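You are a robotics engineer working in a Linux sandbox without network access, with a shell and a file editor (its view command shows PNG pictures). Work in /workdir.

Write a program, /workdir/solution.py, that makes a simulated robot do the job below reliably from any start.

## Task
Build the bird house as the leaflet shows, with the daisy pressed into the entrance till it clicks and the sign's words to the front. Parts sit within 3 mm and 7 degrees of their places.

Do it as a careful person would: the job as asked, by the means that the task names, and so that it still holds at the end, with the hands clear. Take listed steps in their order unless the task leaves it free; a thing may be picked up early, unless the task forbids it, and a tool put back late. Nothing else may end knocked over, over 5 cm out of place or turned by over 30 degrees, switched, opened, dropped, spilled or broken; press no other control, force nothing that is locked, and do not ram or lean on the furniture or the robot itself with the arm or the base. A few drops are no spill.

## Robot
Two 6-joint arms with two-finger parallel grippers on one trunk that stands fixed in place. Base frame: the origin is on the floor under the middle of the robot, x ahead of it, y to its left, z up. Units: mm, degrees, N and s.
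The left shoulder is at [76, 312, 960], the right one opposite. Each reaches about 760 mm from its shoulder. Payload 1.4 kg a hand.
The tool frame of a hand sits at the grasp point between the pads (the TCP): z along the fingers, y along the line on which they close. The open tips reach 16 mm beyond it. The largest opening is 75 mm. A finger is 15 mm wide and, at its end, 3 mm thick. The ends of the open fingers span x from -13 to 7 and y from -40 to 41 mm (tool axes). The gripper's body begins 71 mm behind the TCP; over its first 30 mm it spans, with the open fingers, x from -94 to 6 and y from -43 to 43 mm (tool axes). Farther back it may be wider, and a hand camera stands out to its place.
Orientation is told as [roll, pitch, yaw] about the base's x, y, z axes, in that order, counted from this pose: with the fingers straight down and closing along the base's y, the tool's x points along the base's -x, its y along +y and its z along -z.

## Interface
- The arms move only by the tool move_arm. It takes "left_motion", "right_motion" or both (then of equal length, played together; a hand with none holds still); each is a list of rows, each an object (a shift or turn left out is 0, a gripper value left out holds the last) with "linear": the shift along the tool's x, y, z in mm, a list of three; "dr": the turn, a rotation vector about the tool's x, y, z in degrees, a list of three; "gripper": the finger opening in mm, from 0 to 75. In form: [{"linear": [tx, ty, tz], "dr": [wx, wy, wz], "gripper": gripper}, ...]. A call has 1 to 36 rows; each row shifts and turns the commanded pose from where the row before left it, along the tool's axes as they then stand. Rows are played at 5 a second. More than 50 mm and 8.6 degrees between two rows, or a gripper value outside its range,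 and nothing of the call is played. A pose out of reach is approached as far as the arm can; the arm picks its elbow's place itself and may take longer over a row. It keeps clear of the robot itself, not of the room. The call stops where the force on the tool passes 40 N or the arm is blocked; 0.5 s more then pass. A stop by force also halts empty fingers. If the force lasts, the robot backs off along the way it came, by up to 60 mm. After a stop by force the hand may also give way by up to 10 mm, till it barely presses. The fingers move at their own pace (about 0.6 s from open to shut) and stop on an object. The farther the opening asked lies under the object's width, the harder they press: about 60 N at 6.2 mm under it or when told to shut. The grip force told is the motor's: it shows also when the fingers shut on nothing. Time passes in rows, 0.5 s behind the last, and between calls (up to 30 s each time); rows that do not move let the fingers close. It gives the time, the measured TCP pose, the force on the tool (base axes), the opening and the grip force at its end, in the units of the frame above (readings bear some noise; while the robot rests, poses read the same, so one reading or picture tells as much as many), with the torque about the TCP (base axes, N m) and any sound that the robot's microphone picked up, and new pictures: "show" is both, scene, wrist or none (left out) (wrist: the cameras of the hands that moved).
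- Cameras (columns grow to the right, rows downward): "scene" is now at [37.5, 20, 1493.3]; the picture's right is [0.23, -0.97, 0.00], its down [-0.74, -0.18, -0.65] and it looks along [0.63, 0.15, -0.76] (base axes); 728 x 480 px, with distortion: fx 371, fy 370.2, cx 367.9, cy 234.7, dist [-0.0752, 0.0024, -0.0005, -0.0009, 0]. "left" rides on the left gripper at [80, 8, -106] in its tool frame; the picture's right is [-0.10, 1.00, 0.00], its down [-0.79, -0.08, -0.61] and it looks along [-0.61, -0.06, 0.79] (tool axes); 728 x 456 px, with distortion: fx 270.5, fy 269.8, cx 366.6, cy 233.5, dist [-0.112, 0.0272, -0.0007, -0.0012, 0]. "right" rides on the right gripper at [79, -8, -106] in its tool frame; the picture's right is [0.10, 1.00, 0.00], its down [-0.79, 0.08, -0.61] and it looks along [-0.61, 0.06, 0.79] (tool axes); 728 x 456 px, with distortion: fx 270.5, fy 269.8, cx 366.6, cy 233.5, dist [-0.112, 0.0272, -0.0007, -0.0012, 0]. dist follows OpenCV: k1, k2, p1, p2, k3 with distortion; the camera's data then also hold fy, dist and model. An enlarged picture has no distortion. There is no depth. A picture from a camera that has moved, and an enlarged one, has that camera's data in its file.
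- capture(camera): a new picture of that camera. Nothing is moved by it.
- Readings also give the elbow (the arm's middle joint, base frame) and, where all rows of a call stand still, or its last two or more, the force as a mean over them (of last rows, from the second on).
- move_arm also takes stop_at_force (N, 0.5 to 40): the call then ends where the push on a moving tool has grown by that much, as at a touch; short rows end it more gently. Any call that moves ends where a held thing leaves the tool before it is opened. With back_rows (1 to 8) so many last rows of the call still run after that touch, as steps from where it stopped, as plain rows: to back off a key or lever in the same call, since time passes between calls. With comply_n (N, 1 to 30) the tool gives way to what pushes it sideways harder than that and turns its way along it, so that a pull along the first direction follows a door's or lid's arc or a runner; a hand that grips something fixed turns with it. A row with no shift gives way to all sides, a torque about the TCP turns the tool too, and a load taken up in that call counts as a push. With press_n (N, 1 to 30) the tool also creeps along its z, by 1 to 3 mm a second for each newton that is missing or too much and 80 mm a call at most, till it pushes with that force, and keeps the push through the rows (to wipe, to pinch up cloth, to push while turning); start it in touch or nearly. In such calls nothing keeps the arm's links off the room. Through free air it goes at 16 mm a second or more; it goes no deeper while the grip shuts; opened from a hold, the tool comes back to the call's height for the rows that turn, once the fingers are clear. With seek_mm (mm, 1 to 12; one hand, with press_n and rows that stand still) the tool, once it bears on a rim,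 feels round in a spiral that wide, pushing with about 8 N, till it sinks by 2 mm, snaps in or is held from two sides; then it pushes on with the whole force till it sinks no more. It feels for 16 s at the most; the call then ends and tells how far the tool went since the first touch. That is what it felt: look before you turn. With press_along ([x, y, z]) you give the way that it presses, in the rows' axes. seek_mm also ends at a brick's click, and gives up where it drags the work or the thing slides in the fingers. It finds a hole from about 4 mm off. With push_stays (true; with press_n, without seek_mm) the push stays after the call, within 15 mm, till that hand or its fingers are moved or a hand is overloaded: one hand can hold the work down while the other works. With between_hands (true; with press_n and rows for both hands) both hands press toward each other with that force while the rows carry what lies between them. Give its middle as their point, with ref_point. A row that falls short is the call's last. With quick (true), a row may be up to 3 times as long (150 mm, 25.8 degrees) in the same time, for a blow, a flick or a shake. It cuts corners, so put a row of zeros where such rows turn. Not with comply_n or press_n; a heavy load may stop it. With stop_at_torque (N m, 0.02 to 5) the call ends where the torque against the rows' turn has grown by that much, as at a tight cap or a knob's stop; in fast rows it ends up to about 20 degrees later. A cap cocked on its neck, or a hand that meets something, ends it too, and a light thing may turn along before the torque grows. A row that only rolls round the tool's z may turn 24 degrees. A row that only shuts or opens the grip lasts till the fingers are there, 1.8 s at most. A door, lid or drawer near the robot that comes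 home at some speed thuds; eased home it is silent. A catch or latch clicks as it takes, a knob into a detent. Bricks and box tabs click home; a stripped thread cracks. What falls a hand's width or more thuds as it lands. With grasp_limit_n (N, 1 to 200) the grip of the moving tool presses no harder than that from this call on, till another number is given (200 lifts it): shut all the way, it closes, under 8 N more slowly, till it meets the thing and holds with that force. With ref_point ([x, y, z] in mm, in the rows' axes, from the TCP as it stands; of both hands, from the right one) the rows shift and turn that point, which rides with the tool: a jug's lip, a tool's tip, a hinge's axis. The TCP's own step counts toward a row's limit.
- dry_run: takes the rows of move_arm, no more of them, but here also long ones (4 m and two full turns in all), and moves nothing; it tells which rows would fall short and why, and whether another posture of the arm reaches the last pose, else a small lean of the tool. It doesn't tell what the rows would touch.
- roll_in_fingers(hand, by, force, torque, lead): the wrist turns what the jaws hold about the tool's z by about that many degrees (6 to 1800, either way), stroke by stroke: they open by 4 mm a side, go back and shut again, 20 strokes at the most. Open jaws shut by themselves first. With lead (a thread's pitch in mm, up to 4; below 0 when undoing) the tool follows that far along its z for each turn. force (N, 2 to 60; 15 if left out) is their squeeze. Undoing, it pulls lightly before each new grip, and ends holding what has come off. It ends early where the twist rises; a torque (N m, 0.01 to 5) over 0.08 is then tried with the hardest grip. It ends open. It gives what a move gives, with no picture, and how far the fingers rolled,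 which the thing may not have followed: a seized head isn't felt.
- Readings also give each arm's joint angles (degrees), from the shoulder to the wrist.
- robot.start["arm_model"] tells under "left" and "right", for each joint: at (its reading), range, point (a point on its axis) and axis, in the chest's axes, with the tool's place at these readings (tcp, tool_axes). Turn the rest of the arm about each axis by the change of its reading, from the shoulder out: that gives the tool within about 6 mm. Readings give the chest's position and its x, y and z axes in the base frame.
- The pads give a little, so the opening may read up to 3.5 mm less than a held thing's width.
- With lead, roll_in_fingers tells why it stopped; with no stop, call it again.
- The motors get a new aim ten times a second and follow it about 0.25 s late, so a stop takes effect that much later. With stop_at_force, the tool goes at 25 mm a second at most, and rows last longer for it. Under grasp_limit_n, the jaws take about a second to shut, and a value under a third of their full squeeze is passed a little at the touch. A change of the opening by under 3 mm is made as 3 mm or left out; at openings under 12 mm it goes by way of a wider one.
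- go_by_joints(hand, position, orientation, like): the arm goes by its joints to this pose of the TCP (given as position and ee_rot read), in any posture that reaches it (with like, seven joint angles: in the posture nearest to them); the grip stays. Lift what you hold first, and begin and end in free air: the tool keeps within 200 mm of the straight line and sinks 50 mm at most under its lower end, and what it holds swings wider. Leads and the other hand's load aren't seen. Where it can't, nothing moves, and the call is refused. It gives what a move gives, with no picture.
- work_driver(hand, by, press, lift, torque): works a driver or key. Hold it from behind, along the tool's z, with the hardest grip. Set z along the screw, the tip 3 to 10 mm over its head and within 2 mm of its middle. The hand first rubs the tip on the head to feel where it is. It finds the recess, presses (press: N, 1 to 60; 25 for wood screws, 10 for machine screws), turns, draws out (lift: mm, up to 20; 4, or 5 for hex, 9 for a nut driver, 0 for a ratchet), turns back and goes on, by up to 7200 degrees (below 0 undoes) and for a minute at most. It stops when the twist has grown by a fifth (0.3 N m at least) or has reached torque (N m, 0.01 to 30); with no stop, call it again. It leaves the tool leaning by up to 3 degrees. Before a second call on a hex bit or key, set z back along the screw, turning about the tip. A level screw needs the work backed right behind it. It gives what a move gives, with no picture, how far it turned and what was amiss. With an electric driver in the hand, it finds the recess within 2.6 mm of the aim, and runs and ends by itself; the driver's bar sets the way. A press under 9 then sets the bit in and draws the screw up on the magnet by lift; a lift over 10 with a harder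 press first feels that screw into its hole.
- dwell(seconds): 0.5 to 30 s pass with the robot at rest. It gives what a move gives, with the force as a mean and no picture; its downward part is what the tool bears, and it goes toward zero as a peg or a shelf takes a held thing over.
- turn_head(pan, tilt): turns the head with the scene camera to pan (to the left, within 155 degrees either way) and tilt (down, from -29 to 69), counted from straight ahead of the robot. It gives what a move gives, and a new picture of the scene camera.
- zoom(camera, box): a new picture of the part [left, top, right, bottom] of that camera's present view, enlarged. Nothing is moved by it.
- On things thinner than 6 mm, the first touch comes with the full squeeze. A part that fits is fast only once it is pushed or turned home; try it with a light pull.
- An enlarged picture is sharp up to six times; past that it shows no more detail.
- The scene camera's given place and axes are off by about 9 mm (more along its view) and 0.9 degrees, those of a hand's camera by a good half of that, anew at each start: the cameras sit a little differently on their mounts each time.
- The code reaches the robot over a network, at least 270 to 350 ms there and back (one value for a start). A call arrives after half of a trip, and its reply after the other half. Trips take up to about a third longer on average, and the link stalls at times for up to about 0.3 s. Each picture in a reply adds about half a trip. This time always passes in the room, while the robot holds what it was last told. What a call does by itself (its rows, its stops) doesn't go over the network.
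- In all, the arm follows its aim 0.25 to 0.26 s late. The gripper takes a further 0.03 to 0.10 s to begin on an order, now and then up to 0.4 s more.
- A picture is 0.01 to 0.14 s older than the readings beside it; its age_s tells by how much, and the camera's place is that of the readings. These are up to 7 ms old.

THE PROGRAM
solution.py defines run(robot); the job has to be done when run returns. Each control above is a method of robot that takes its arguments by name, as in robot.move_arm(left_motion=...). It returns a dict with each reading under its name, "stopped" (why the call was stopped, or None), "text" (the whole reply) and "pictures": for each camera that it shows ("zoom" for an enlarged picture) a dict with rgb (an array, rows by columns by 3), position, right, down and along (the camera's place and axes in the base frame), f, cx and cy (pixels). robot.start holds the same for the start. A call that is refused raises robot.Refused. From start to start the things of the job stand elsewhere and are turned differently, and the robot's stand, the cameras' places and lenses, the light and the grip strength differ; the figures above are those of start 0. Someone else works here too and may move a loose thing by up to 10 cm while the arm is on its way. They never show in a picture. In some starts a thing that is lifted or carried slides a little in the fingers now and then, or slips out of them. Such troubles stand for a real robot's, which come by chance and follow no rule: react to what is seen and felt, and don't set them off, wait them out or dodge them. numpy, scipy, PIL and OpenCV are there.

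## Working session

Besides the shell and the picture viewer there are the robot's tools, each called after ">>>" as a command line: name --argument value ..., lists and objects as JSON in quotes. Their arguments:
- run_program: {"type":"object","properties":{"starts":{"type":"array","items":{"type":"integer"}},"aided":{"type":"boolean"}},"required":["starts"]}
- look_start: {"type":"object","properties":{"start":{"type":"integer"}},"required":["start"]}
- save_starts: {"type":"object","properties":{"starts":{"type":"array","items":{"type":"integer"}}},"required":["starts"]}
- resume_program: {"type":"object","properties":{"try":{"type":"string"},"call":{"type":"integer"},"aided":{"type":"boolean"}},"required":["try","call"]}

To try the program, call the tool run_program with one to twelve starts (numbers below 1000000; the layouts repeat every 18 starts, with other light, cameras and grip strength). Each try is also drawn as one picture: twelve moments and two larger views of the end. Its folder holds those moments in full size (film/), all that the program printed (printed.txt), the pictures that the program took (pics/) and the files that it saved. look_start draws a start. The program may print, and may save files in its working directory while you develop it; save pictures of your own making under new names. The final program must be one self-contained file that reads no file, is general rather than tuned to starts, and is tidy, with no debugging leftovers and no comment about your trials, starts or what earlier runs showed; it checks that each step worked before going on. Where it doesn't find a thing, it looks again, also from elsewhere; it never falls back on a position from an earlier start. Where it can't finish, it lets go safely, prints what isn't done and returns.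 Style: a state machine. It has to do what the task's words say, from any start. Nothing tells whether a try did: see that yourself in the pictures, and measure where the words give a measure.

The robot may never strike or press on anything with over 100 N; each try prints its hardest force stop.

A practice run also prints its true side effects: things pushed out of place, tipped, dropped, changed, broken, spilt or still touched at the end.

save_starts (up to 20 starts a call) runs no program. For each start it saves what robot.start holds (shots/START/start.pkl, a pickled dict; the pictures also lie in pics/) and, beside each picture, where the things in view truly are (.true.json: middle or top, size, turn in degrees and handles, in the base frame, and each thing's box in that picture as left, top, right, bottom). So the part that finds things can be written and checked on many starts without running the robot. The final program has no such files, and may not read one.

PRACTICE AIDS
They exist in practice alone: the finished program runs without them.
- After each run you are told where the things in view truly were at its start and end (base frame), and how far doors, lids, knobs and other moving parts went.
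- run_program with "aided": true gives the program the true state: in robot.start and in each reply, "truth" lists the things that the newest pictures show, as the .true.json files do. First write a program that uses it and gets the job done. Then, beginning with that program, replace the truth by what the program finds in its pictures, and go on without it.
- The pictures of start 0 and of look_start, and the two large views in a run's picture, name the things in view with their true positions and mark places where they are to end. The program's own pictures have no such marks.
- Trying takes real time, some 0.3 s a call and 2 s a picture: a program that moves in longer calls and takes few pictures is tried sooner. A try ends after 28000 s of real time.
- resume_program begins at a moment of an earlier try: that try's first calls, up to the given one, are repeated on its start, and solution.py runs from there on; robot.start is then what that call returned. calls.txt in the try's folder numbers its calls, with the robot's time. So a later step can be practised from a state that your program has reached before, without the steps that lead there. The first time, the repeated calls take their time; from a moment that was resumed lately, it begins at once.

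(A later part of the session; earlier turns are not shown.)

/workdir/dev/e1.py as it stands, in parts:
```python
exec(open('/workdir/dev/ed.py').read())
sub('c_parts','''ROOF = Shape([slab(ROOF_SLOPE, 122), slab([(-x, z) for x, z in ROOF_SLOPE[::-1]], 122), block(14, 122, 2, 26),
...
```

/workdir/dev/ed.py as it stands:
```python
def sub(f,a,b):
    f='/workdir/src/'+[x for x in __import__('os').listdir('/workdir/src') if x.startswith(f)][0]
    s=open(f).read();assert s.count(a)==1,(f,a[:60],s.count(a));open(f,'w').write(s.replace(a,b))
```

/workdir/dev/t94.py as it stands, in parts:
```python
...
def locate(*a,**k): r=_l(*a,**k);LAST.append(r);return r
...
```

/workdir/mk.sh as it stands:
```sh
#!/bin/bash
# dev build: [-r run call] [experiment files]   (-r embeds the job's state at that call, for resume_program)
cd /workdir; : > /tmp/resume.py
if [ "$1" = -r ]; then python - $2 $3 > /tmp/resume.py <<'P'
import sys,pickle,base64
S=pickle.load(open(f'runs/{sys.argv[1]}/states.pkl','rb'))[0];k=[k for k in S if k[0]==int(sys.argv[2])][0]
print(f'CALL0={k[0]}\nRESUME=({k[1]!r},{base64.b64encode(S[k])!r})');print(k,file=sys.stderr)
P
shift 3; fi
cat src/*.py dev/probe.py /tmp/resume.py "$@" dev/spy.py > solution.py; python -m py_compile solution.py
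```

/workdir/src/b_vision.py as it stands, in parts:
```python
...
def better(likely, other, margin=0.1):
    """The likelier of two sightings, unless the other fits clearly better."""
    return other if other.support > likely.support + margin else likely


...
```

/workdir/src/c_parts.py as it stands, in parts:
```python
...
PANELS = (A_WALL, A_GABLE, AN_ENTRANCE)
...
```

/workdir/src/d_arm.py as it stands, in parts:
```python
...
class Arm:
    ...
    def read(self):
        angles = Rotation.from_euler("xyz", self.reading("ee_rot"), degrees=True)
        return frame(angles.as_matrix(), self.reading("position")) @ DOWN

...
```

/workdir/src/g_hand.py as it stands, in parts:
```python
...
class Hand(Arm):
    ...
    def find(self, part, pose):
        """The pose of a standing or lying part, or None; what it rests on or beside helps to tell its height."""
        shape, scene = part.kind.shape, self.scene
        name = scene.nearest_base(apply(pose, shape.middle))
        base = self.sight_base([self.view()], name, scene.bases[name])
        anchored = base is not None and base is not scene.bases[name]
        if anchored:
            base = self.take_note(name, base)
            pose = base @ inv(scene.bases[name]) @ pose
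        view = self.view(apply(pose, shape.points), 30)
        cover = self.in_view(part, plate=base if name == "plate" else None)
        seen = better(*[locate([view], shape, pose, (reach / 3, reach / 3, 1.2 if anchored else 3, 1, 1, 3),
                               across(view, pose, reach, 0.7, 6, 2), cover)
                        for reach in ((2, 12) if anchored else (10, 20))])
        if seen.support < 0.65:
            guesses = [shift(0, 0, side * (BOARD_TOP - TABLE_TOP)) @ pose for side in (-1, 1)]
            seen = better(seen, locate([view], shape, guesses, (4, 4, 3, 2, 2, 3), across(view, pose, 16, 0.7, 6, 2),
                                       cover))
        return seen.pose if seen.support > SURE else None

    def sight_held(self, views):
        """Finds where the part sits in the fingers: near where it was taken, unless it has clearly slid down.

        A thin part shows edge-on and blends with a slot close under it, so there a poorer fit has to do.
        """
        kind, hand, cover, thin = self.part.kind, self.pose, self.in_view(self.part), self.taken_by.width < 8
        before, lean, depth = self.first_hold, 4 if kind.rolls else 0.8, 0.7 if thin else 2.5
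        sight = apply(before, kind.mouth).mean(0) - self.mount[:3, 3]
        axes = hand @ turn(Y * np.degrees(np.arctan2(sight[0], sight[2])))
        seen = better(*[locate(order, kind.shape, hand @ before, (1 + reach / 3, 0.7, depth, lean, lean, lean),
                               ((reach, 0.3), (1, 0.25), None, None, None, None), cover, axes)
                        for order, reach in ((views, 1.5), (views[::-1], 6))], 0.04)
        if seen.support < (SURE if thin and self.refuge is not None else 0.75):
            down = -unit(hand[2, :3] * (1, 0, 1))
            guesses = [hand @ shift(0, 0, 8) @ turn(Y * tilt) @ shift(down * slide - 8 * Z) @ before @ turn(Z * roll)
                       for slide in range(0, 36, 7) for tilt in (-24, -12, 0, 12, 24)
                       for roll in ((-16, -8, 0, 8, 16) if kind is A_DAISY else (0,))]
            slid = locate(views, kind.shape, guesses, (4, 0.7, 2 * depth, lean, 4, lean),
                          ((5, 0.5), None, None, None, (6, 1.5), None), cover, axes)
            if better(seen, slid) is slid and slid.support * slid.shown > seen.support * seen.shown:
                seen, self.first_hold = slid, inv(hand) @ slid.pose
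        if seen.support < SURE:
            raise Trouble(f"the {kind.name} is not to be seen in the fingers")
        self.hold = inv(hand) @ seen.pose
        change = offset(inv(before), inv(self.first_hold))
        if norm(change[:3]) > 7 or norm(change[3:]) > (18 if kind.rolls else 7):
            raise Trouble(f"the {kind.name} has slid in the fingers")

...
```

```bash
cd /workdir && cat > /tmp/e2.py <<'P'
exec(open('/workdir/dev/ed.py').read())
sub('g_hand','''0.7 if thin else 2.5
        sight =''','''0.7 if thin else 2.5
        twist = 2 if kind in PANELS and not thin else lean
        sight =''')
sub('g_hand','(1 + reach / 3, 0.7, depth, lean, lean, lean),','(1 + reach / 3, 0.7, depth, lean, lean, twist),')
sub('g_hand','''        seen = better(*[locate([view], shape, pose, (reach / 3, reach / 3, 1.2 if anchored else 3, 1, 1, 3),
''','''        twist = 1 if part.kind in PANELS else 3
        seen = better(*[locate([view], shape, pose, (reach / 3, reach / 3, 1.2 if anchored else 3, 1, 1, twist),
''')
P
python /tmp/e2.py; awk 'length>120' src/*.py; diff bak/src_047/g_hand.py src/g_hand.py; cat dev/ex_slide.py; cat dry.sh; cat st.sh
```

```text
184c184,185
<         seen = better(*[locate([view], shape, pose, (reach / 3, reach / 3, 1.2 if anchored else 3, 1, 1, 3),
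---
>         twist = 1 if part.kind in PANELS else 3
>         seen = better(*[locate([view], shape, pose, (reach / 3, reach / 3, 1.2 if anchored else 3, 1, 1, twist),
199a201
>         twist = 2 if kind in PANELS and not thin else lean
202c204
<         seen = better(*[locate(order, kind.shape, hand @ before, (1 + reach / 3, 0.7, depth, lean, lean, lean),
---
>         seen = better(*[locate(order, kind.shape, hand @ before, (1 + reach / 3, 0.7, depth, lean, lean, twist),
532c534,535
<             plate = self.scene.bases["plate"] = standing(*seen.pose[:2, 3], PLATE_TOP, yaw_of(seen.pose))
---
>             plate = standing(*seen.pose[:2, 3], PLATE_TOP, yaw_of(seen.pose))
>             self.scene.move_bases({"plate": plate})

# dev only: takes parts off the planned grasp, as if they had slid, and records a head picture with each look
SL={'rng':None,'true':None,'job':None,'log':[],'share':0.4}
_take=Hand.take
def _slid_take(s,part,plan):
    if SL['rng'] is None: SL['rng']=np.random.default_rng(int(abs(s.link.robot.start['right_position'][0]*1000)))
    U=SL['rng'].uniform;g=plan.grasp;k=part.kind;thin=g.width<15
    p=SL['share']*(2 if g.width<8 else 0.5 if k is A_POST else 1)
    if U()>p or g.low or part.pose[2,2]<.9 or getattr(part,'slid',0)>1 or k is A_DAISY:
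        _take(s,part,plan);SL['true']=s.hold;return
    part.slid=getattr(part,'slid',0)+1
    most={A_POST:24,A_WALL:12 if thin else 9,A_GABLE:8,AN_ENTRANCE:8,A_SIGN:12 if thin else 4,A_FENCE:13 if thin else 3,A_ROOF:10,A_BIRD:6 if thin else 2}[k]
    d,a=U(min(3,most/2),most),U(-9,9)*(U()<.6)*(.4 if k is A_ROOF else 1)
    hand=shift(0,0,d)@g.hand@shift(0,0,10)@turn(Y*a)@shift(0,0,-10)
    if s.solve([plan.pick.part@hand])[1][0]<3: _take(s,part,plan);SL['true']=s.hold;return
    g2=dataclasses.replace(g,hand=hand);note('SLIDE',k.name,round(d,1),round(a,1))
    _take(s,part,plan._replace(grasp=g2));SL['true']=s.hold
    s.hold=s.first_hold=s.hold@hand@inv(g.hand);s.taken_by=g
Hand.take=_slid_take
_ji=Job.__init__
def _j(s,r): _ji(s,r);SL['job']=s
Job.__init__=_j
_sh=Hand.sight_held
def _held(s,views,*a):
    v=s.scene.close_view(s.part.kind.shape,s.pose@s.first_hold,25)
    save_state(SL['job'],'held');SL['log'].append((SPY._n,s.name,[w.call for w in views],v.pose,SL['true']))
    pickle.dump(SL['log'],open('held.pkl','wb'))
    try: _sh(s,views,*a)
    finally: note('  holderr',offset(inv(SL['true']),inv(s.hold)).round(1))
Hand.sight_held=_held
cd /workdir; export OMP_NUM_THREADS=1
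a=();b=();n=0;for i in "$@"; do if ((n++%2)); then a+=($i); else b+=($i); fi; done
python dev/dry.py ${a[@]} > /tmp/a0 2>&1 & python dev/dry.py ${b[@]} > /tmp/a1 2>&1; wait; cat /tmp/a0 /tmp/a1
#!/bin/bash
# st.sh RUNPREFIX : states of each start in short
for d in runs/$1*; do echo "== $d: $(grep -E '^# (pick|turn_plate|set_right|Setback|search|stow|give_up|DROP)' $d/spy.txt | sed 's/# //; s/pick //; s/ None//; s/side //; s/ gable//' | tr '\n' ';')"; grep -o "^[0-9]* .*stopped=stopped[^{]*" $d/spy.txt | sed 's/ move_arm.*stopped=/ /'; grep "heard" $d/spy.txt | sed -E "s/^([0-9]+).*'heard': '([^']*)'.*/\1:\2/" | tr '\n' ' '; echo; done
```

```bash
cd /workdir && ./mk.sh && bash dry.sh 0 1 2>&1 | tail -8 | cut -c1-400
```

```text
/workdir/src/d_arm.py:257: UserWarning: Gimbal lock detected. Setting third angle to zero since it is not possible to uniquely determine all angles.
  reply = self.link.call("move_arm", **{f"{self.name}_motion": rows}, **options)
1 44s calls=312 rows=2911 built=14 pos:L20/20 pos:R20/30(turn>430,30,-90) pos:L20/30 pos:L20/20 pos:L20/30 sid:L71/40 sid:L71/35 pla:L71/40 ent:L71/30 dai:R30/-20 ent:L4/70 sig:R6/20 fen:R5/40 fen:R64/40 fen:R5/30 roo:R14/40 bir:R53/90 bir:R14/40 The bird house is built.
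0 23s calls=276 rows=2562 built=14 pos:L20/20 pos:L20/30(turn>430,30,-91) pos:L20/30 pos:L20/20 pos:L20/30 sid:L71/40 sid:L71/35 pla:L71/40 ent:L71/30 dai:R30/-10 ent:L4/70 sig:R48/50 fen:R64/40 fen:R64/35 roo:R14/40 bir:R53/40 The bird house is built.
```

>>> run_program --starts '[248,249,250,251,252,253,254,255,256,257,258,259]'

```text
start 248: the program ran to its end; ended at 1294 s after 665 calls; force stops 0; side effects: none; picture: runs/048_start248/film.png
truly, at the start (base frame, mm): lawn plate middle [472.0, 0.0, 758.0], turned -171.0 degrees; corner post middle [380.0, 410.0, 812.0], turned -91.0 degrees; corner post middle [379.0, 340.0, 812.0], turned -91.0 degrees; corner post middle [379.0, 270.0, 812.0], turned -91.0 degrees; corner post middle [378.0, 200.0, 812.0], turned -91.0 degrees; side wall middle [469.0, 369.0, 806.0], turned -91.0 degrees; side wall middle [468.0, 239.0, 806.0], turned -91.0 degrees; plain gable middle [579.0, 368.0, 833.0], turned -91.0 degrees; entrance gable middle [578.0, 238.0, 833.0], turned -91.0 degrees; pitched roof middle [575.0, -250.0, 802.0], turned -90.0 degrees; picket fence middle [385.0, -210.0, 782.0], turned -90.0 degrees; picket fence middle [385.0, -310.0, 782.0], turned -90.0 degrees; garden sign middle [465.0, -390.0, 800.0], turned -90.0 degrees; daisy ring middle [380.0, -409.0, 768.0], turned 0.0 degrees; roof board middle [495.0, -295.0, 759.0], turned -90.0 degrees; wall board middle [489.0, 304.0, 763.0], turned -91.0 degrees
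truly, at the end (base frame, mm): lawn plate middle [424.0, 26.0, 758.0], turned -89.0 degrees; corner post middle [404.0, 68.0, 811.0], turned -88.0 degrees; corner post middle [405.0, -16.0, 811.0], turned -92.0 degrees; entrance gable middle [404.0, 26.0, 843.0], turned -89.0 degrees; pitched roof middle [446.0, 27.0, 900.0], turned -90.0 degrees; picket fence middle [355.0, 85.0, 780.0], turned -89.0 degrees; picket fence middle [357.0, -35.0, 780.0], turned -89.0 degrees; garden sign middle [377.0, 98.0, 798.0], turned -90.0 degrees; wooden bird middle [446.0, 28.0, 957.0], turned -90.0 degrees; daisy ring middle [399.0, 26.0, 850.0], turned 91.0 degrees; art brush middle [340.0, -590.0, 755.0], turned -90.0 degrees; gel swatch tile middle [440.0, -500.0, 751.0], turned -90.0 degrees; gel swatch tile middle [440.0, -590.0, 751.0], turned -90.0 degrees; gel pot lid middle [450.0, -730.0, 783.0], turned -90.0 degrees; gel pot middle [450.0, -730.0, 768.0], turned -90.0 degrees; blue t-shirt middle [421.0, 793.0, 782.0], its own corners (two of the hem, then the upper outer ends) [[426.0, 714.0, 751.0], [417.0, 786.0, 751.0], [519.0, 842.0, 751.0], [344.0, 738.0, 751.0]], the middle of its top edge [443.0, 877.0, 755.0], 21% lying open
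truly, parts that move: thirty second key slides from 0 (shut) to 2 (open) mm: -0 at the start, -0 to -0 on the way, -0 at the end; sixty second key slides from 0 (shut) to 2 (open) mm: -0 at the start, -0 to -0 on the way, -0 at the end
The bird house is built.
cpu 144.04649097 calls 665 t 1291.6

start 249: the program ran to its end; ended at 1585 s after 839 calls; force stops 0; side effects: none; picture: runs/048_start249/film.png
truly, at the start (base frame, mm): lawn plate middle [369.0, 77.0, 758.0], turned 71.0 degrees; corner post middle [285.0, 460.0, 812.0], turned -90.0 degrees; corner post middle [285.0, 390.0, 812.0], turned -90.0 degrees; corner post middle [285.0, 320.0, 812.0], turned -90.0 degrees; corner post middle [285.0, 250.0, 812.0], turned -90.0 degrees; side wall middle [375.0, 420.0, 806.0], turned -90.0 degrees; side wall middle [375.0, 290.0, 806.0], turned -90.0 degrees; plain gable middle [485.0, 420.0, 833.0], turned -90.0 degrees; entrance gable middle [485.0, 290.0, 833.0], turned -90.0 degrees; pitched roof middle [494.0, -174.0, 802.0], turned -89.0 degrees; picket fence middle [304.0, -137.0, 782.0], turned -89.0 degrees; picket fence middle [306.0, -237.0, 782.0], turned -89.0 degrees; garden sign middle [387.0, -316.0, 800.0], turned -89.0 degrees; wooden bird middle [506.0, -348.0, 778.0], turned -14.0 degrees; daisy ring middle [371.0, -95.0, 768.0], turned -90.0 degrees; roof board middle [415.0, -220.0, 759.0], turned -89.0 degrees
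truly, at the end (base frame, mm): lawn plate middle [432.0, 41.0, 758.0], turned -89.0 degrees; corner post middle [411.0, 83.0, 811.0], turned -179.0 degrees; corner post middle [495.0, 85.0, 811.0], turned -179.0 degrees; corner post middle [413.0, -1.0, 811.0], turned 180.0 degrees; plain gable middle [495.0, 43.0, 843.0], turned -89.0 degrees; entrance gable middle [412.0, 40.0, 843.0], turned -89.0 degrees; pitched roof middle [453.0, 42.0, 900.0], turned -88.0 degrees; picket fence middle [363.0, 100.0, 780.0], turned -89.0 degrees; picket fence middle [365.0, -20.0, 780.0], turned -89.0 degrees; garden sign middle [384.0, 113.0, 798.0], turned -89.0 degrees; wooden bird middle [452.0, 43.0, 957.0], turned -88.0 degrees; daisy ring middle [406.0, 40.0, 850.0], turned 90.0 degrees; art brush middle [240.0, -540.0, 755.0], turned -90.0 degrees; gel swatch tile middle [340.0, -540.0, 751.0], turned -90.0 degrees; gel swatch tile middle [340.0, -450.0, 751.0], turned -90.0 degrees; gel pot lid middle [350.0, -680.0, 783.0], turned -90.0 degrees
truly, parts that move: thirty second key slides from 0 (shut) to 2 (open) mm: -0 at the start, -0 to -0 on the way, -0 at the end; sixty second key slides from 0 (shut) to 2 (open) mm: -0 at the start, -0 to -0 on the way, -0 at the end
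Setback: the post sticks on its way in.
   at call 180
Setback: the fingers are stopped short of the entrance gable.
   at call 524
The bird house is built.
cpu 153.034395677 calls 839 t 1582.9

start 250: the program ran to its end; ended at 1419 s after 714 calls; force stops 0; side effects: none; picture: runs/048_start250/film.png
truly, at the start (base frame, mm): lawn plate middle [418.0, -63.0, 758.0], turned 5.0 degrees; corner post middle [289.0, 336.0, 812.0], turned -93.0 degrees; corner post middle [286.0, 266.0, 812.0], turned -93.0 degrees; corner post middle [282.0, 196.0, 812.0], turned -93.0 degrees; corner post middle [279.0, 126.0, 812.0], turned -93.0 degrees; side wall middle [377.0, 292.0, 806.0], turned -93.0 degrees; side wall middle [371.0, 162.0, 806.0], turned -93.0 degrees; plain gable middle [487.0, 286.0, 833.0], turned -93.0 degrees; entrance gable middle [481.0, 156.0, 833.0], turned -93.0 degrees; pitched roof middle [462.0, -291.0, 802.0], turned -94.0 degrees; picket fence middle [275.0, -239.0, 782.0], turned -94.0 degrees; picket fence middle [268.0, -339.0, 782.0], turned -94.0 degrees; garden sign middle [343.0, -424.0, 800.0], turned -94.0 degrees; wooden bird middle [521.0, -451.0, 778.0], turned -134.0 degrees; daisy ring middle [326.0, -338.0, 768.0], turned -20.0 degrees; roof board middle [379.0, -331.0, 759.0], turned -94.0 degrees
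truly, at the end (base frame, mm): lawn plate middle [437.0, -29.0, 758.0], turned -89.0 degrees; corner post middle [417.0, -71.0, 811.0], turned -177.0 degrees; corner post middle [501.0, 14.0, 811.0], turned 0.0 degrees; corner post middle [416.0, 13.0, 811.0], turned -177.0 degrees; plain gable middle [501.0, -27.0, 843.0], turned -89.0 degrees; entrance gable middle [416.0, -30.0, 843.0], turned -90.0 degrees; pitched roof middle [458.0, -29.0, 900.0], turned -88.0 degrees; picket fence middle [369.0, 30.0, 780.0], turned -89.0 degrees; picket fence middle [370.0, -90.0, 780.0], turned 91.0 degrees; garden sign middle [390.0, 43.0, 798.0], turned -89.0 degrees; wooden bird middle [458.0, -27.0, 957.0], turned -88.0 degrees; daisy ring middle [411.0, -30.0, 850.0], turned -89.0 degrees; art brush middle [240.0, -640.0, 755.0], turned -90.0 degrees; gel swatch tile middle [340.0, -550.0, 751.0], turned -90.0 degrees; gel swatch tile middle [340.0, -640.0, 751.0], turned -90.0 degrees; blue t-shirt middle [321.0, 743.0, 782.0], its own corners (two of the hem, then the upper outer ends) [[325.0, 664.0, 751.0], [317.0, 736.0, 751.0], [419.0, 792.0, 751.0], [244.0, 688.0, 751.0]], the middle of its top edge [343.0, 827.0, 755.0], 21% lying open
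truly, parts that move: thirty second key slides from 0 (shut) to 2 (open) mm: -0 at the start, -0 to -0 on the way, -0 at the end; sixty second key slides from 0 (shut) to 2 (open) mm: -0 at the start, -0 to -0 on the way, -0 at the end
The bird house is built.
cpu 139.712087479 calls 714 t 1416.5

start 251: the program ran to its end; ended at 1388 s after 732 calls; force stops 0; side effects: none; picture: runs/048_start251/film.png
truly, at the start (base frame, mm): lawn plate middle [375.0, 7.0, 758.0], turned -99.0 degrees; corner post middle [277.0, 422.0, 812.0], turned -90.0 degrees; corner post middle [277.0, 352.0, 812.0], turned -90.0 degrees; corner post middle [278.0, 282.0, 812.0], turned -90.0 degrees; corner post middle [278.0, 212.0, 812.0], turned -90.0 degrees; side wall middle [367.0, 383.0, 806.0], turned -90.0 degrees; side wall middle [368.0, 253.0, 806.0], turned -90.0 degrees; plain gable middle [477.0, 384.0, 833.0], turned -90.0 degrees; entrance gable middle [478.0, 254.0, 833.0], turned -90.0 degrees; pitched roof middle [475.0, -231.0, 802.0], turned -84.0 degrees; picket fence middle [282.0, -210.0, 782.0], turned -84.0 degrees; picket fence middle [292.0, -310.0, 782.0], turned -84.0 degrees; garden sign middle [379.0, -382.0, 800.0], turned -84.0 degrees; wooden bird middle [514.0, -388.0, 778.0], turned -173.0 degrees; daisy ring middle [359.0, -200.0, 768.0], turned -170.0 degrees; roof board middle [399.0, -284.0, 759.0], turned -84.0 degrees
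truly, at the end (base frame, mm): lawn plate middle [430.0, 29.0, 758.0], turned -90.0 degrees; corner post middle [410.0, -13.0, 811.0], turned 178.0 degrees; corner post middle [410.0, 71.0, 811.0], turned 1.0 degrees; entrance gable middle [410.0, 29.0, 843.0], turned -90.0 degrees; pitched roof middle [452.0, 29.0, 900.0], turned -89.0 degrees; picket fence middle [361.0, 88.0, 780.0], turned -90.0 degrees; picket fence middle [362.0, -32.0, 780.0], turned 90.0 degrees; garden sign middle [384.0, 102.0, 798.0], turned -90.0 degrees; wooden bird middle [451.0, 31.0, 957.0], turned -89.0 degrees; daisy ring middle [404.0, 29.0, 850.0], turned 91.0 degrees; art brush middle [240.0, -590.0, 755.0], turned -90.0 degrees; gel swatch tile middle [340.0, -500.0, 751.0], turned -90.0 degrees; gel swatch tile middle [340.0, -590.0, 751.0], turned -90.0 degrees; gel pot lid middle [350.0, -730.0, 783.0], turned -90.0 degrees; gel pot middle [350.0, -730.0, 768.0], turned -90.0 degrees; thirty second key middle [507.0, -559.0, 849.0], slid to -0.0 (shut 0.0, open 2.0)
truly, parts that move: thirty second key slides from 0 (shut) to 2 (open) mm: -0 at the start, -0 to -0 on the way, -0 at the end; sixty second key slides from 0 (shut) to 2 (open) mm: -0 at the start, -0 to -0 on the way, -0 at the end
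The bird house is built.
cpu 162.142923987 calls 732 t 1386.1

start 252: the program ran to its end; ended at 1279 s after 681 calls; force stops 0; side effects: none; picture: runs/048_start252/film.png
truly, at the start (base frame, mm): lawn plate middle [487.0, 36.0, 758.0], turned -91.0 degrees; corner post middle [377.0, 444.0, 812.0], turned -96.0 degrees; corner post middle [370.0, 374.0, 812.0], turned -96.0 degrees; corner post middle [362.0, 304.0, 812.0], turned -96.0 degrees; corner post middle [355.0, 235.0, 812.0], turned -96.0 degrees; side wall middle [462.0, 395.0, 806.0], turned -96.0 degrees; side wall middle [449.0, 265.0, 806.0], turned -96.0 degrees; plain gable middle [572.0, 384.0, 833.0], turned -96.0 degrees; entrance gable middle [558.0, 254.0, 833.0], turned -96.0 degrees; pitched roof middle [573.0, -189.0, 802.0], turned -89.0 degrees; picket fence middle [382.0, -154.0, 782.0], turned -89.0 degrees; picket fence middle [385.0, -254.0, 782.0], turned -89.0 degrees; garden sign middle [467.0, -332.0, 800.0], turned -89.0 degrees; wooden bird middle [582.0, -333.0, 779.0], turned -89.0 degrees; daisy ring middle [467.0, -214.0, 768.0], turned -94.0 degrees; roof board middle [494.0, -236.0, 759.0], turned -89.0 degrees
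truly, at the end (base frame, mm): lawn plate middle [432.0, 34.0, 758.0], turned -90.0 degrees; corner post middle [412.0, -8.0, 811.0], turned -90.0 degrees; corner post middle [411.0, 76.0, 811.0], turned -88.0 degrees; entrance gable middle [411.0, 34.0, 843.0], turned -90.0 degrees; pitched roof middle [452.0, 34.0, 900.0], turned -89.0 degrees; picket fence middle [363.0, 94.0, 780.0], turned -89.0 degrees; picket fence middle [364.0, -26.0, 780.0], turned -89.0 degrees; garden sign middle [385.0, 107.0, 798.0], turned -90.0 degrees; wooden bird middle [452.0, 36.0, 957.0], turned -89.0 degrees; daisy ring middle [406.0, 34.0, 850.0], turned 90.0 degrees; art brush middle [340.0, -540.0, 755.0], turned -90.0 degrees; gel swatch tile middle [440.0, -540.0, 751.0], turned -90.0 degrees; gel swatch tile middle [440.0, -450.0, 751.0], turned -90.0 degrees; gel pot lid middle [450.0, -680.0, 783.0], turned -90.0 degrees; gel pot middle [450.0, -680.0, 768.0], turned -90.0 degrees; wall board middle [475.0, 328.0, 763.0], turned -96.0 degrees
truly, parts that move: thirty second key slides from 0 (shut) to 2 (open) mm: -0 at the start, -0 to -0 on the way, -0 at the end; sixty second key slides from 0 (shut) to 2 (open) mm: -0 at the start, -0 to -0 on the way, -0 at the end
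The bird house is built.
cpu 107.922208876 calls 681 t 1276.4

start 253: the program ran to its end; ended at 1550 s after 837 calls; force stops 0; side effects: none; picture: runs/048_start253/film.png
truly, at the start (base frame, mm): lawn plate middle [385.0, 25.0, 758.0], turned -6.0 degrees; corner post middle [282.0, 452.0, 812.0], turned -88.0 degrees; corner post middle [285.0, 382.0, 812.0], turned -88.0 degrees; corner post middle [287.0, 312.0, 812.0], turned -88.0 degrees; corner post middle [290.0, 242.0, 812.0], turned -88.0 degrees; side wall middle [373.0, 415.0, 806.0], turned -88.0 degrees; side wall middle [379.0, 285.0, 806.0], turned -88.0 degrees; plain gable middle [483.0, 420.0, 833.0], turned -88.0 degrees; entrance gable middle [488.0, 290.0, 833.0], turned -88.0 degrees; pitched roof middle [490.0, -195.0, 802.0], turned -89.0 degrees; picket fence middle [299.0, -159.0, 782.0], turned -89.0 degrees; picket fence middle [302.0, -259.0, 782.0], turned -89.0 degrees; garden sign middle [383.0, -337.0, 800.0], turned -89.0 degrees; wooden bird middle [458.0, -357.0, 763.0], turned 107.0 degrees; daisy ring middle [386.0, -142.0, 768.0], turned -2.0 degrees; gel swatch tile middle [340.0, -450.0, 751.0], turned -90.0 degrees
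truly, at the end (base frame, mm): lawn plate middle [440.0, 37.0, 758.0], turned -94.0 degrees; corner post middle [417.0, -4.0, 811.0], turned 174.0 degrees; corner post middle [423.0, 80.0, 811.0], turned 176.0 degrees; entrance gable middle [420.0, 38.0, 843.0], turned -93.0 degrees; pitched roof middle [463.0, 35.0, 900.0], turned -93.0 degrees; picket fence middle [375.0, 101.0, 780.0], turned 86.0 degrees; picket fence middle [368.0, -19.0, 780.0], turned -94.0 degrees; garden sign middle [398.0, 112.0, 798.0], turned -94.0 degrees; wooden bird middle [462.0, 37.0, 957.0], turned -93.0 degrees; daisy ring middle [415.0, 38.0, 850.0], turned -93.0 degrees; art brush middle [240.0, -540.0, 755.0], turned -90.0 degrees; gel swatch tile middle [340.0, -540.0, 751.0], turned -90.0 degrees; gel swatch tile middle [340.0, -450.0, 751.0], turned -90.0 degrees; gel pot lid middle [350.0, -680.0, 783.0], turned -90.0 degrees; gel pot middle [350.0, -680.0, 768.0], turned -90.0 degrees; sixty second key middle [507.0, -539.0, 849.0], slid to -0.0 (shut 0.0, open 2.0)
truly, parts that move: thirty second key slides from 0 (shut) to 2 (open) mm: -0 at the start, -0 to -0 on the way, -0 at the end; sixty second key slides from 0 (shut) to 2 (open) mm: -0 at the start, -0 to -0 on the way, -0 at the end
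The bird house is built.
cpu 151.575746157 calls 837 t 1547.9

start 254: the program ran to its end; ended at 1355 s after 737 calls; force stops 0; side effects: none; picture: runs/048_start254/film.png
truly, at the start (base frame, mm): lawn plate middle [557.0, 98.0, 758.0], turned 179.0 degrees; corner post middle [420.0, 497.0, 812.0], turned -90.0 degrees; corner post middle [420.0, 427.0, 812.0], turned -90.0 degrees; corner post middle [421.0, 357.0, 812.0], turned -90.0 degrees; corner post middle [421.0, 287.0, 812.0], turned -90.0 degrees; side wall middle [510.0, 457.0, 806.0], turned -90.0 degrees; side wall middle [511.0, 327.0, 806.0], turned -90.0 degrees; plain gable middle [620.0, 458.0, 833.0], turned -90.0 degrees; entrance gable middle [621.0, 328.0, 833.0], turned -90.0 degrees; pitched roof middle [615.0, -149.0, 802.0], turned -92.0 degrees; picket fence middle [427.0, -103.0, 782.0], turned -92.0 degrees; picket fence middle [423.0, -203.0, 782.0], turned -92.0 degrees; garden sign middle [501.0, -285.0, 800.0], turned -92.0 degrees; wooden bird middle [674.0, -299.0, 778.0], turned -23.0 degrees; daisy ring middle [494.0, -148.0, 768.0], turned 70.0 degrees; art brush middle [390.0, -490.0, 755.0], turned -90.0 degrees
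truly, at the end (base frame, mm): lawn plate middle [454.0, 74.0, 758.0], turned -91.0 degrees; corner post middle [435.0, 116.0, 811.0], turned -90.0 degrees; corner post middle [433.0, 32.0, 811.0], turned -3.0 degrees; entrance gable middle [435.0, 74.0, 843.0], turned -91.0 degrees; pitched roof middle [477.0, 74.0, 900.0], turned -90.0 degrees; picket fence middle [387.0, 135.0, 780.0], turned -91.0 degrees; picket fence middle [385.0, 15.0, 780.0], turned -91.0 degrees; garden sign middle [409.0, 147.0, 798.0], turned -91.0 degrees; wooden bird middle [477.0, 75.0, 957.0], turned -91.0 degrees; daisy ring middle [429.0, 74.0, 850.0], turned -92.0 degrees; art brush middle [390.0, -490.0, 755.0], turned -90.0 degrees; gel pot lid middle [500.0, -630.0, 783.0], turned -90.0 degrees; gel swatch tile middle [490.0, -490.0, 751.0], turned -90.0 degrees; gel pot middle [500.0, -630.0, 768.0], turned -90.0 degrees; gel swatch tile middle [490.0, -400.0, 751.0], turned -90.0 degrees; wall board middle [530.0, 392.0, 763.0], turned -90.0 degrees
truly, parts that move: thirty second key slides from 0 (shut) to 2 (open) mm: -0 at the start, -0 to -0 on the way, -0 at the end; sixty second key slides from 0 (shut) to 2 (open) mm: -0 at the start, -0 to -0 on the way, -0 at the end
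The bird house is built.
cpu 143.359999408 calls 737 t 1352.6

start 255: the program ran to its end; ended at 1389 s after 700 calls; force stops 0; side effects: none; picture: runs/048_start255/film.png
truly, at the start (base frame, mm): lawn plate middle [331.0, 16.0, 758.0], turned -99.0 degrees; corner post middle [224.0, 416.0, 812.0], turned -92.0 degrees; corner post middle [221.0, 346.0, 812.0], turned -92.0 degrees; corner post middle [218.0, 276.0, 812.0], turned -92.0 degrees; corner post middle [216.0, 206.0, 812.0], turned -92.0 degrees; side wall middle [312.0, 372.0, 806.0], turned -92.0 degrees; side wall middle [307.0, 242.0, 806.0], turned -92.0 degrees; plain gable middle [422.0, 368.0, 833.0], turned -92.0 degrees; entrance gable middle [417.0, 238.0, 833.0], turned -92.0 degrees; pitched roof middle [436.0, -233.0, 802.0], turned -96.0 degrees; picket fence middle [252.0, -172.0, 782.0], turned -96.0 degrees; picket fence middle [241.0, -271.0, 782.0], turned -96.0 degrees; garden sign middle [311.0, -360.0, 800.0], turned -96.0 degrees; wooden bird middle [425.0, -376.0, 779.0], turned -96.0 degrees; daisy ring middle [325.0, -214.0, 768.0], turned 32.0 degrees; roof board middle [352.0, -269.0, 759.0], turned -96.0 degrees
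truly, at the end (base frame, mm): lawn plate middle [427.0, 31.0, 758.0], turned -92.0 degrees; corner post middle [406.0, -11.0, 811.0], turned 178.0 degrees; corner post middle [492.0, 70.0, 811.0], turned 178.0 degrees; corner post middle [408.0, 73.0, 811.0], turned -89.0 degrees; side wall middle [451.0, 72.0, 816.0], turned 178.0 degrees; plain gable middle [490.0, 29.0, 843.0], turned -92.0 degrees; entrance gable middle [407.0, 30.0, 843.0], turned -92.0 degrees; pitched roof middle [448.0, 29.0, 900.0], turned -91.0 degrees; picket fence middle [357.0, -27.0, 780.0], turned -92.0 degrees; picket fence middle [361.0, 92.0, 780.0], turned 88.0 degrees; garden sign middle [383.0, 105.0, 798.0], turned -89.0 degrees; wooden bird middle [449.0, 31.0, 957.0], turned -92.0 degrees; daisy ring middle [402.0, 30.0, 850.0], turned -92.0 degrees; art brush middle [190.0, -590.0, 755.0], turned -90.0 degrees; gel swatch tile middle [290.0, -500.0, 751.0], turned -90.0 degrees; gel swatch tile middle [290.0, -590.0, 751.0], turned -90.0 degrees
truly, parts that move: thirty second key slides from 0 (shut) to 2 (open) mm: -0 at the start, -0 to -0 on the way, -0 at the end; sixty second key slides from 0 (shut) to 2 (open) mm: -0 at the start, -0 to -0 on the way, -0 at the end
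Setback: the fingers are stopped short of the sign.
   at call 489
The bird house is built.
cpu 126.600553084 calls 700 t 1386.8

start 256: the program ran to its end; ended at 1530 s after 775 calls; force stops 0; side effects: none; picture: runs/048_start256/film.png
truly, at the start (base frame, mm): lawn plate middle [410.0, 16.0, 758.0], turned -88.0 degrees; corner post middle [288.0, 426.0, 812.0], turned -93.0 degrees; corner post middle [285.0, 356.0, 812.0], turned -93.0 degrees; corner post middle [282.0, 287.0, 812.0], turned -93.0 degrees; corner post middle [278.0, 217.0, 812.0], turned -93.0 degrees; side wall middle [376.0, 382.0, 806.0], turned -93.0 degrees; side wall middle [370.0, 252.0, 806.0], turned -93.0 degrees; plain gable middle [486.0, 377.0, 833.0], turned -93.0 degrees; entrance gable middle [480.0, 247.0, 833.0], turned -93.0 degrees; pitched roof middle [486.0, -233.0, 802.0], turned -91.0 degrees; picket fence middle [297.0, -188.0, 782.0], turned -91.0 degrees; picket fence middle [295.0, -288.0, 782.0], turned -91.0 degrees; garden sign middle [373.0, -370.0, 800.0], turned -91.0 degrees; wooden bird middle [538.0, -393.0, 778.0], turned -162.0 degrees; daisy ring middle [354.0, -225.0, 768.0], turned -152.0 degrees; roof board middle [405.0, -276.0, 759.0], turned -91.0 degrees
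truly, at the end (base frame, mm): lawn plate middle [439.0, 36.0, 758.0], turned -88.0 degrees; corner post middle [421.0, -7.0, 811.0], turned -178.0 degrees; corner post middle [417.0, 77.0, 811.0], turned 5.0 degrees; entrance gable middle [419.0, 34.0, 843.0], turned -88.0 degrees; pitched roof middle [461.0, 37.0, 900.0], turned -87.0 degrees; picket fence middle [369.0, 93.0, 780.0], turned -88.0 degrees; picket fence middle [374.0, -27.0, 780.0], turned -88.0 degrees; garden sign middle [390.0, 107.0, 798.0], turned -87.0 degrees; wooden bird middle [461.0, 38.0, 957.0], turned -86.0 degrees; daisy ring middle [414.0, 34.0, 850.0], turned 92.0 degrees; art brush middle [240.0, -590.0, 755.0], turned -90.0 degrees; gel swatch tile middle [340.0, -500.0, 751.0], turned -90.0 degrees; gel swatch tile middle [340.0, -590.0, 751.0], turned -90.0 degrees; gel pot lid middle [350.0, -730.0, 783.0], turned -90.0 degrees; thirty second key middle [507.0, -559.0, 849.0], slid to -0.0 (shut 0.0, open 2.0); sixty second key middle [507.0, -589.0, 849.0], slid to -0.0 (shut 0.0, open 2.0)
truly, parts that move: thirty second key slides from 0 (shut) to 2 (open) mm: -0 at the start, -0 to -0 on the way, -0 at the end; sixty second key slides from 0 (shut) to 2 (open) mm: -0 at the start, -0 to -0 on the way, -0 at the end
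The bird house is built.
cpu 137.169818366 calls 775 t 1527.8

start 257: the program ran to its end; ended at 1329 s after 688 calls; force stops 0; side effects: none; picture: runs/048_start257/film.png
truly, at the start (base frame, mm): lawn plate middle [438.0, 105.0, 758.0], turned -94.0 degrees; corner post middle [337.0, 483.0, 812.0], turned -88.0 degrees; corner post middle [339.0, 413.0, 812.0], turned -88.0 degrees; corner post middle [341.0, 343.0, 812.0], turned -88.0 degrees; corner post middle [343.0, 273.0, 812.0], turned -88.0 degrees; side wall middle [428.0, 446.0, 806.0], turned -88.0 degrees; side wall middle [432.0, 316.0, 806.0], turned -88.0 degrees; plain gable middle [538.0, 449.0, 833.0], turned -88.0 degrees; entrance gable middle [542.0, 319.0, 833.0], turned -88.0 degrees; pitched roof middle [516.0, -145.0, 802.0], turned -90.0 degrees; picket fence middle [326.0, -105.0, 782.0], turned -90.0 degrees; picket fence middle [326.0, -205.0, 782.0], turned -90.0 degrees; garden sign middle [406.0, -285.0, 800.0], turned -90.0 degrees; wooden bird middle [521.0, -288.0, 779.0], turned -90.0 degrees; daisy ring middle [412.0, -183.0, 768.0], turned -94.0 degrees; roof board middle [436.0, -190.0, 759.0], turned -90.0 degrees
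truly, at the end (base frame, mm): lawn plate middle [421.0, 69.0, 758.0], turned -92.0 degrees; corner post middle [400.0, 27.0, 811.0], turned -92.0 degrees; corner post middle [402.0, 111.0, 811.0], turned -90.0 degrees; entrance gable middle [401.0, 69.0, 843.0], turned -92.0 degrees; pitched roof middle [442.0, 68.0, 900.0], turned -92.0 degrees; picket fence middle [355.0, 131.0, 780.0], turned -92.0 degrees; picket fence middle [351.0, 11.0, 780.0], turned -92.0 degrees; garden sign middle [377.0, 144.0, 798.0], turned -93.0 degrees; wooden bird middle [443.0, 69.0, 957.0], turned -94.0 degrees; daisy ring middle [396.0, 69.0, 850.0], turned 88.0 degrees; art brush middle [290.0, -490.0, 755.0], turned -90.0 degrees; gel pot lid middle [400.0, -630.0, 783.0], turned -90.0 degrees; gel swatch tile middle [390.0, -490.0, 751.0], turned -90.0 degrees; gel pot middle [400.0, -630.0, 768.0], turned -90.0 degrees; gel swatch tile middle [390.0, -400.0, 751.0], turned -90.0 degrees; sixty second key middle [557.0, -489.0, 849.0], slid to -0.0 (shut 0.0, open 2.0)
truly, parts that move: thirty second key slides from 0 (shut) to 2 (open) mm: -0 at the start, -0 to -0 on the way, -0 at the end; sixty second key slides from 0 (shut) to 2 (open) mm: -0 at the start, -0 to -0 on the way, -0 at the end
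The bird house is built.
cpu 116.231533928 calls 688 t 1326.8

start 258: the program ran to its end; ended at 1432 s after 730 calls; force stops 0; side effects: none; picture: runs/048_start258/film.png
truly, at the start (base frame, mm): lawn plate middle [396.0, -26.0, 758.0], turned 15.0 degrees; corner post middle [233.0, 387.0, 812.0], turned -86.0 degrees; corner post middle [238.0, 317.0, 812.0], turned -86.0 degrees; corner post middle [243.0, 247.0, 812.0], turned -86.0 degrees; corner post middle [248.0, 177.0, 812.0], turned -86.0 degrees; side wall middle [326.0, 353.0, 806.0], turned -86.0 degrees; side wall middle [335.0, 223.0, 806.0], turned -86.0 degrees; plain gable middle [436.0, 361.0, 833.0], turned -86.0 degrees; entrance gable middle [445.0, 231.0, 833.0], turned -86.0 degrees; pitched roof middle [442.0, -221.0, 799.0], turned -4.0 degrees; picket fence middle [235.0, -210.0, 782.0], turned -90.0 degrees; picket fence middle [235.0, -310.0, 782.0], turned -90.0 degrees; garden sign middle [315.0, -390.0, 800.0], turned -90.0 degrees; wooden bird middle [430.0, -394.0, 779.0], turned -90.0 degrees; daisy ring middle [199.0, -391.0, 768.0], turned 156.0 degrees; roof board middle [345.0, -295.0, 759.0], turned -90.0 degrees
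truly, at the end (base frame, mm): lawn plate middle [432.0, 28.0, 758.0], turned -90.0 degrees; corner post middle [413.0, -15.0, 811.0], turned 180.0 degrees; corner post middle [412.0, 70.0, 811.0], turned -177.0 degrees; entrance gable middle [413.0, 27.0, 843.0], turned -90.0 degrees; pitched roof middle [454.0, 27.0, 900.0], turned -90.0 degrees; picket fence middle [364.0, 87.0, 780.0], turned -90.0 degrees; picket fence middle [365.0, -33.0, 780.0], turned 90.0 degrees; garden sign middle [386.0, 100.0, 798.0], turned -89.0 degrees; wooden bird middle [454.0, 29.0, 957.0], turned -91.0 degrees; daisy ring middle [408.0, 27.0, 850.0], turned 80.0 degrees; art brush middle [190.0, -590.0, 755.0], turned -90.0 degrees; gel swatch tile middle [290.0, -500.0, 751.0], turned -90.0 degrees; gel swatch tile middle [290.0, -590.0, 751.0], turned -90.0 degrees; thirty second key middle [457.0, -559.0, 849.0], slid to -0.0 (shut 0.0, open 2.0); sixty second key middle [457.0, -589.0, 849.0], slid to -0.0 (shut 0.0, open 2.0); gel pot lid middle [300.0, -730.0, 783.0], turned -90.0 degrees
truly, parts that move: thirty second key slides from 0 (shut) to 2 (open) mm: -0 at the start, -0 to -0 on the way, -0 at the end; sixty second key slides from 0 (shut) to 2 (open) mm: -0 at the start, -0 to -0 on the way, -0 at the end
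The bird house is built.
cpu 140.636909108 calls 730 t 1430.2

start 259: the program ran to its end; ended at 1349 s after 697 calls; force stops 0; side effects: none; picture: runs/048_start259/film.png
truly, at the start (base frame, mm): lawn plate middle [478.0, -51.0, 758.0], turned -11.0 degrees; corner post middle [381.0, 350.0, 812.0], turned -89.0 degrees; corner post middle [382.0, 280.0, 812.0], turned -89.0 degrees; corner post middle [383.0, 210.0, 812.0], turned -89.0 degrees; corner post middle [384.0, 140.0, 812.0], turned -89.0 degrees; side wall middle [472.0, 311.0, 806.0], turned -89.0 degrees; side wall middle [473.0, 181.0, 806.0], turned -89.0 degrees; plain gable middle [582.0, 312.0, 833.0], turned -89.0 degrees; entrance gable middle [583.0, 182.0, 833.0], turned -89.0 degrees; pitched roof middle [575.0, -300.0, 802.0], turned -90.0 degrees; picket fence middle [385.0, -260.0, 782.0], turned -90.0 degrees; picket fence middle [385.0, -360.0, 782.0], turned -90.0 degrees; garden sign middle [465.0, -440.0, 800.0], turned -90.0 degrees; wooden bird middle [650.0, -454.0, 772.0], turned 34.0 degrees; daisy ring middle [350.0, -466.0, 768.0], turned -155.0 degrees; art brush middle [340.0, -640.0, 755.0], turned -90.0 degrees
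truly, at the end (base frame, mm): lawn plate middle [433.0, -22.0, 758.0], turned -90.0 degrees; corner post middle [414.0, -65.0, 811.0], turned -90.0 degrees; corner post middle [497.0, 21.0, 811.0], turned -180.0 degrees; corner post middle [498.0, -64.0, 811.0], turned -89.0 degrees; corner post middle [413.0, 20.0, 811.0], turned -177.0 degrees; side wall middle [456.0, 20.0, 816.0], turned -180.0 degrees; side wall middle [456.0, -64.0, 816.0], turned -179.0 degrees; plain gable middle [497.0, -21.0, 843.0], turned -90.0 degrees; entrance gable middle [413.0, -23.0, 843.0], turned -89.0 degrees; pitched roof middle [455.0, -22.0, 900.0], turned -89.0 degrees; picket fence middle [365.0, 37.0, 780.0], turned -90.0 degrees; picket fence middle [366.0, -83.0, 780.0], turned -90.0 degrees; garden sign middle [387.0, 51.0, 798.0], turned -90.0 degrees; wooden bird middle [455.0, -20.0, 957.0], turned -89.0 degrees; daisy ring middle [407.0, -23.0, 850.0], turned -90.0 degrees; art brush middle [340.0, -640.0, 755.0], turned -90.0 degrees
truly, parts that move: thirty second key slides from 0 (shut) to 2 (open) mm: -0 at the start, -0 to -0 on the way, -0 at the end
The bird house is built.
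cpu 163.48752931 calls 697 t 1347.0
```

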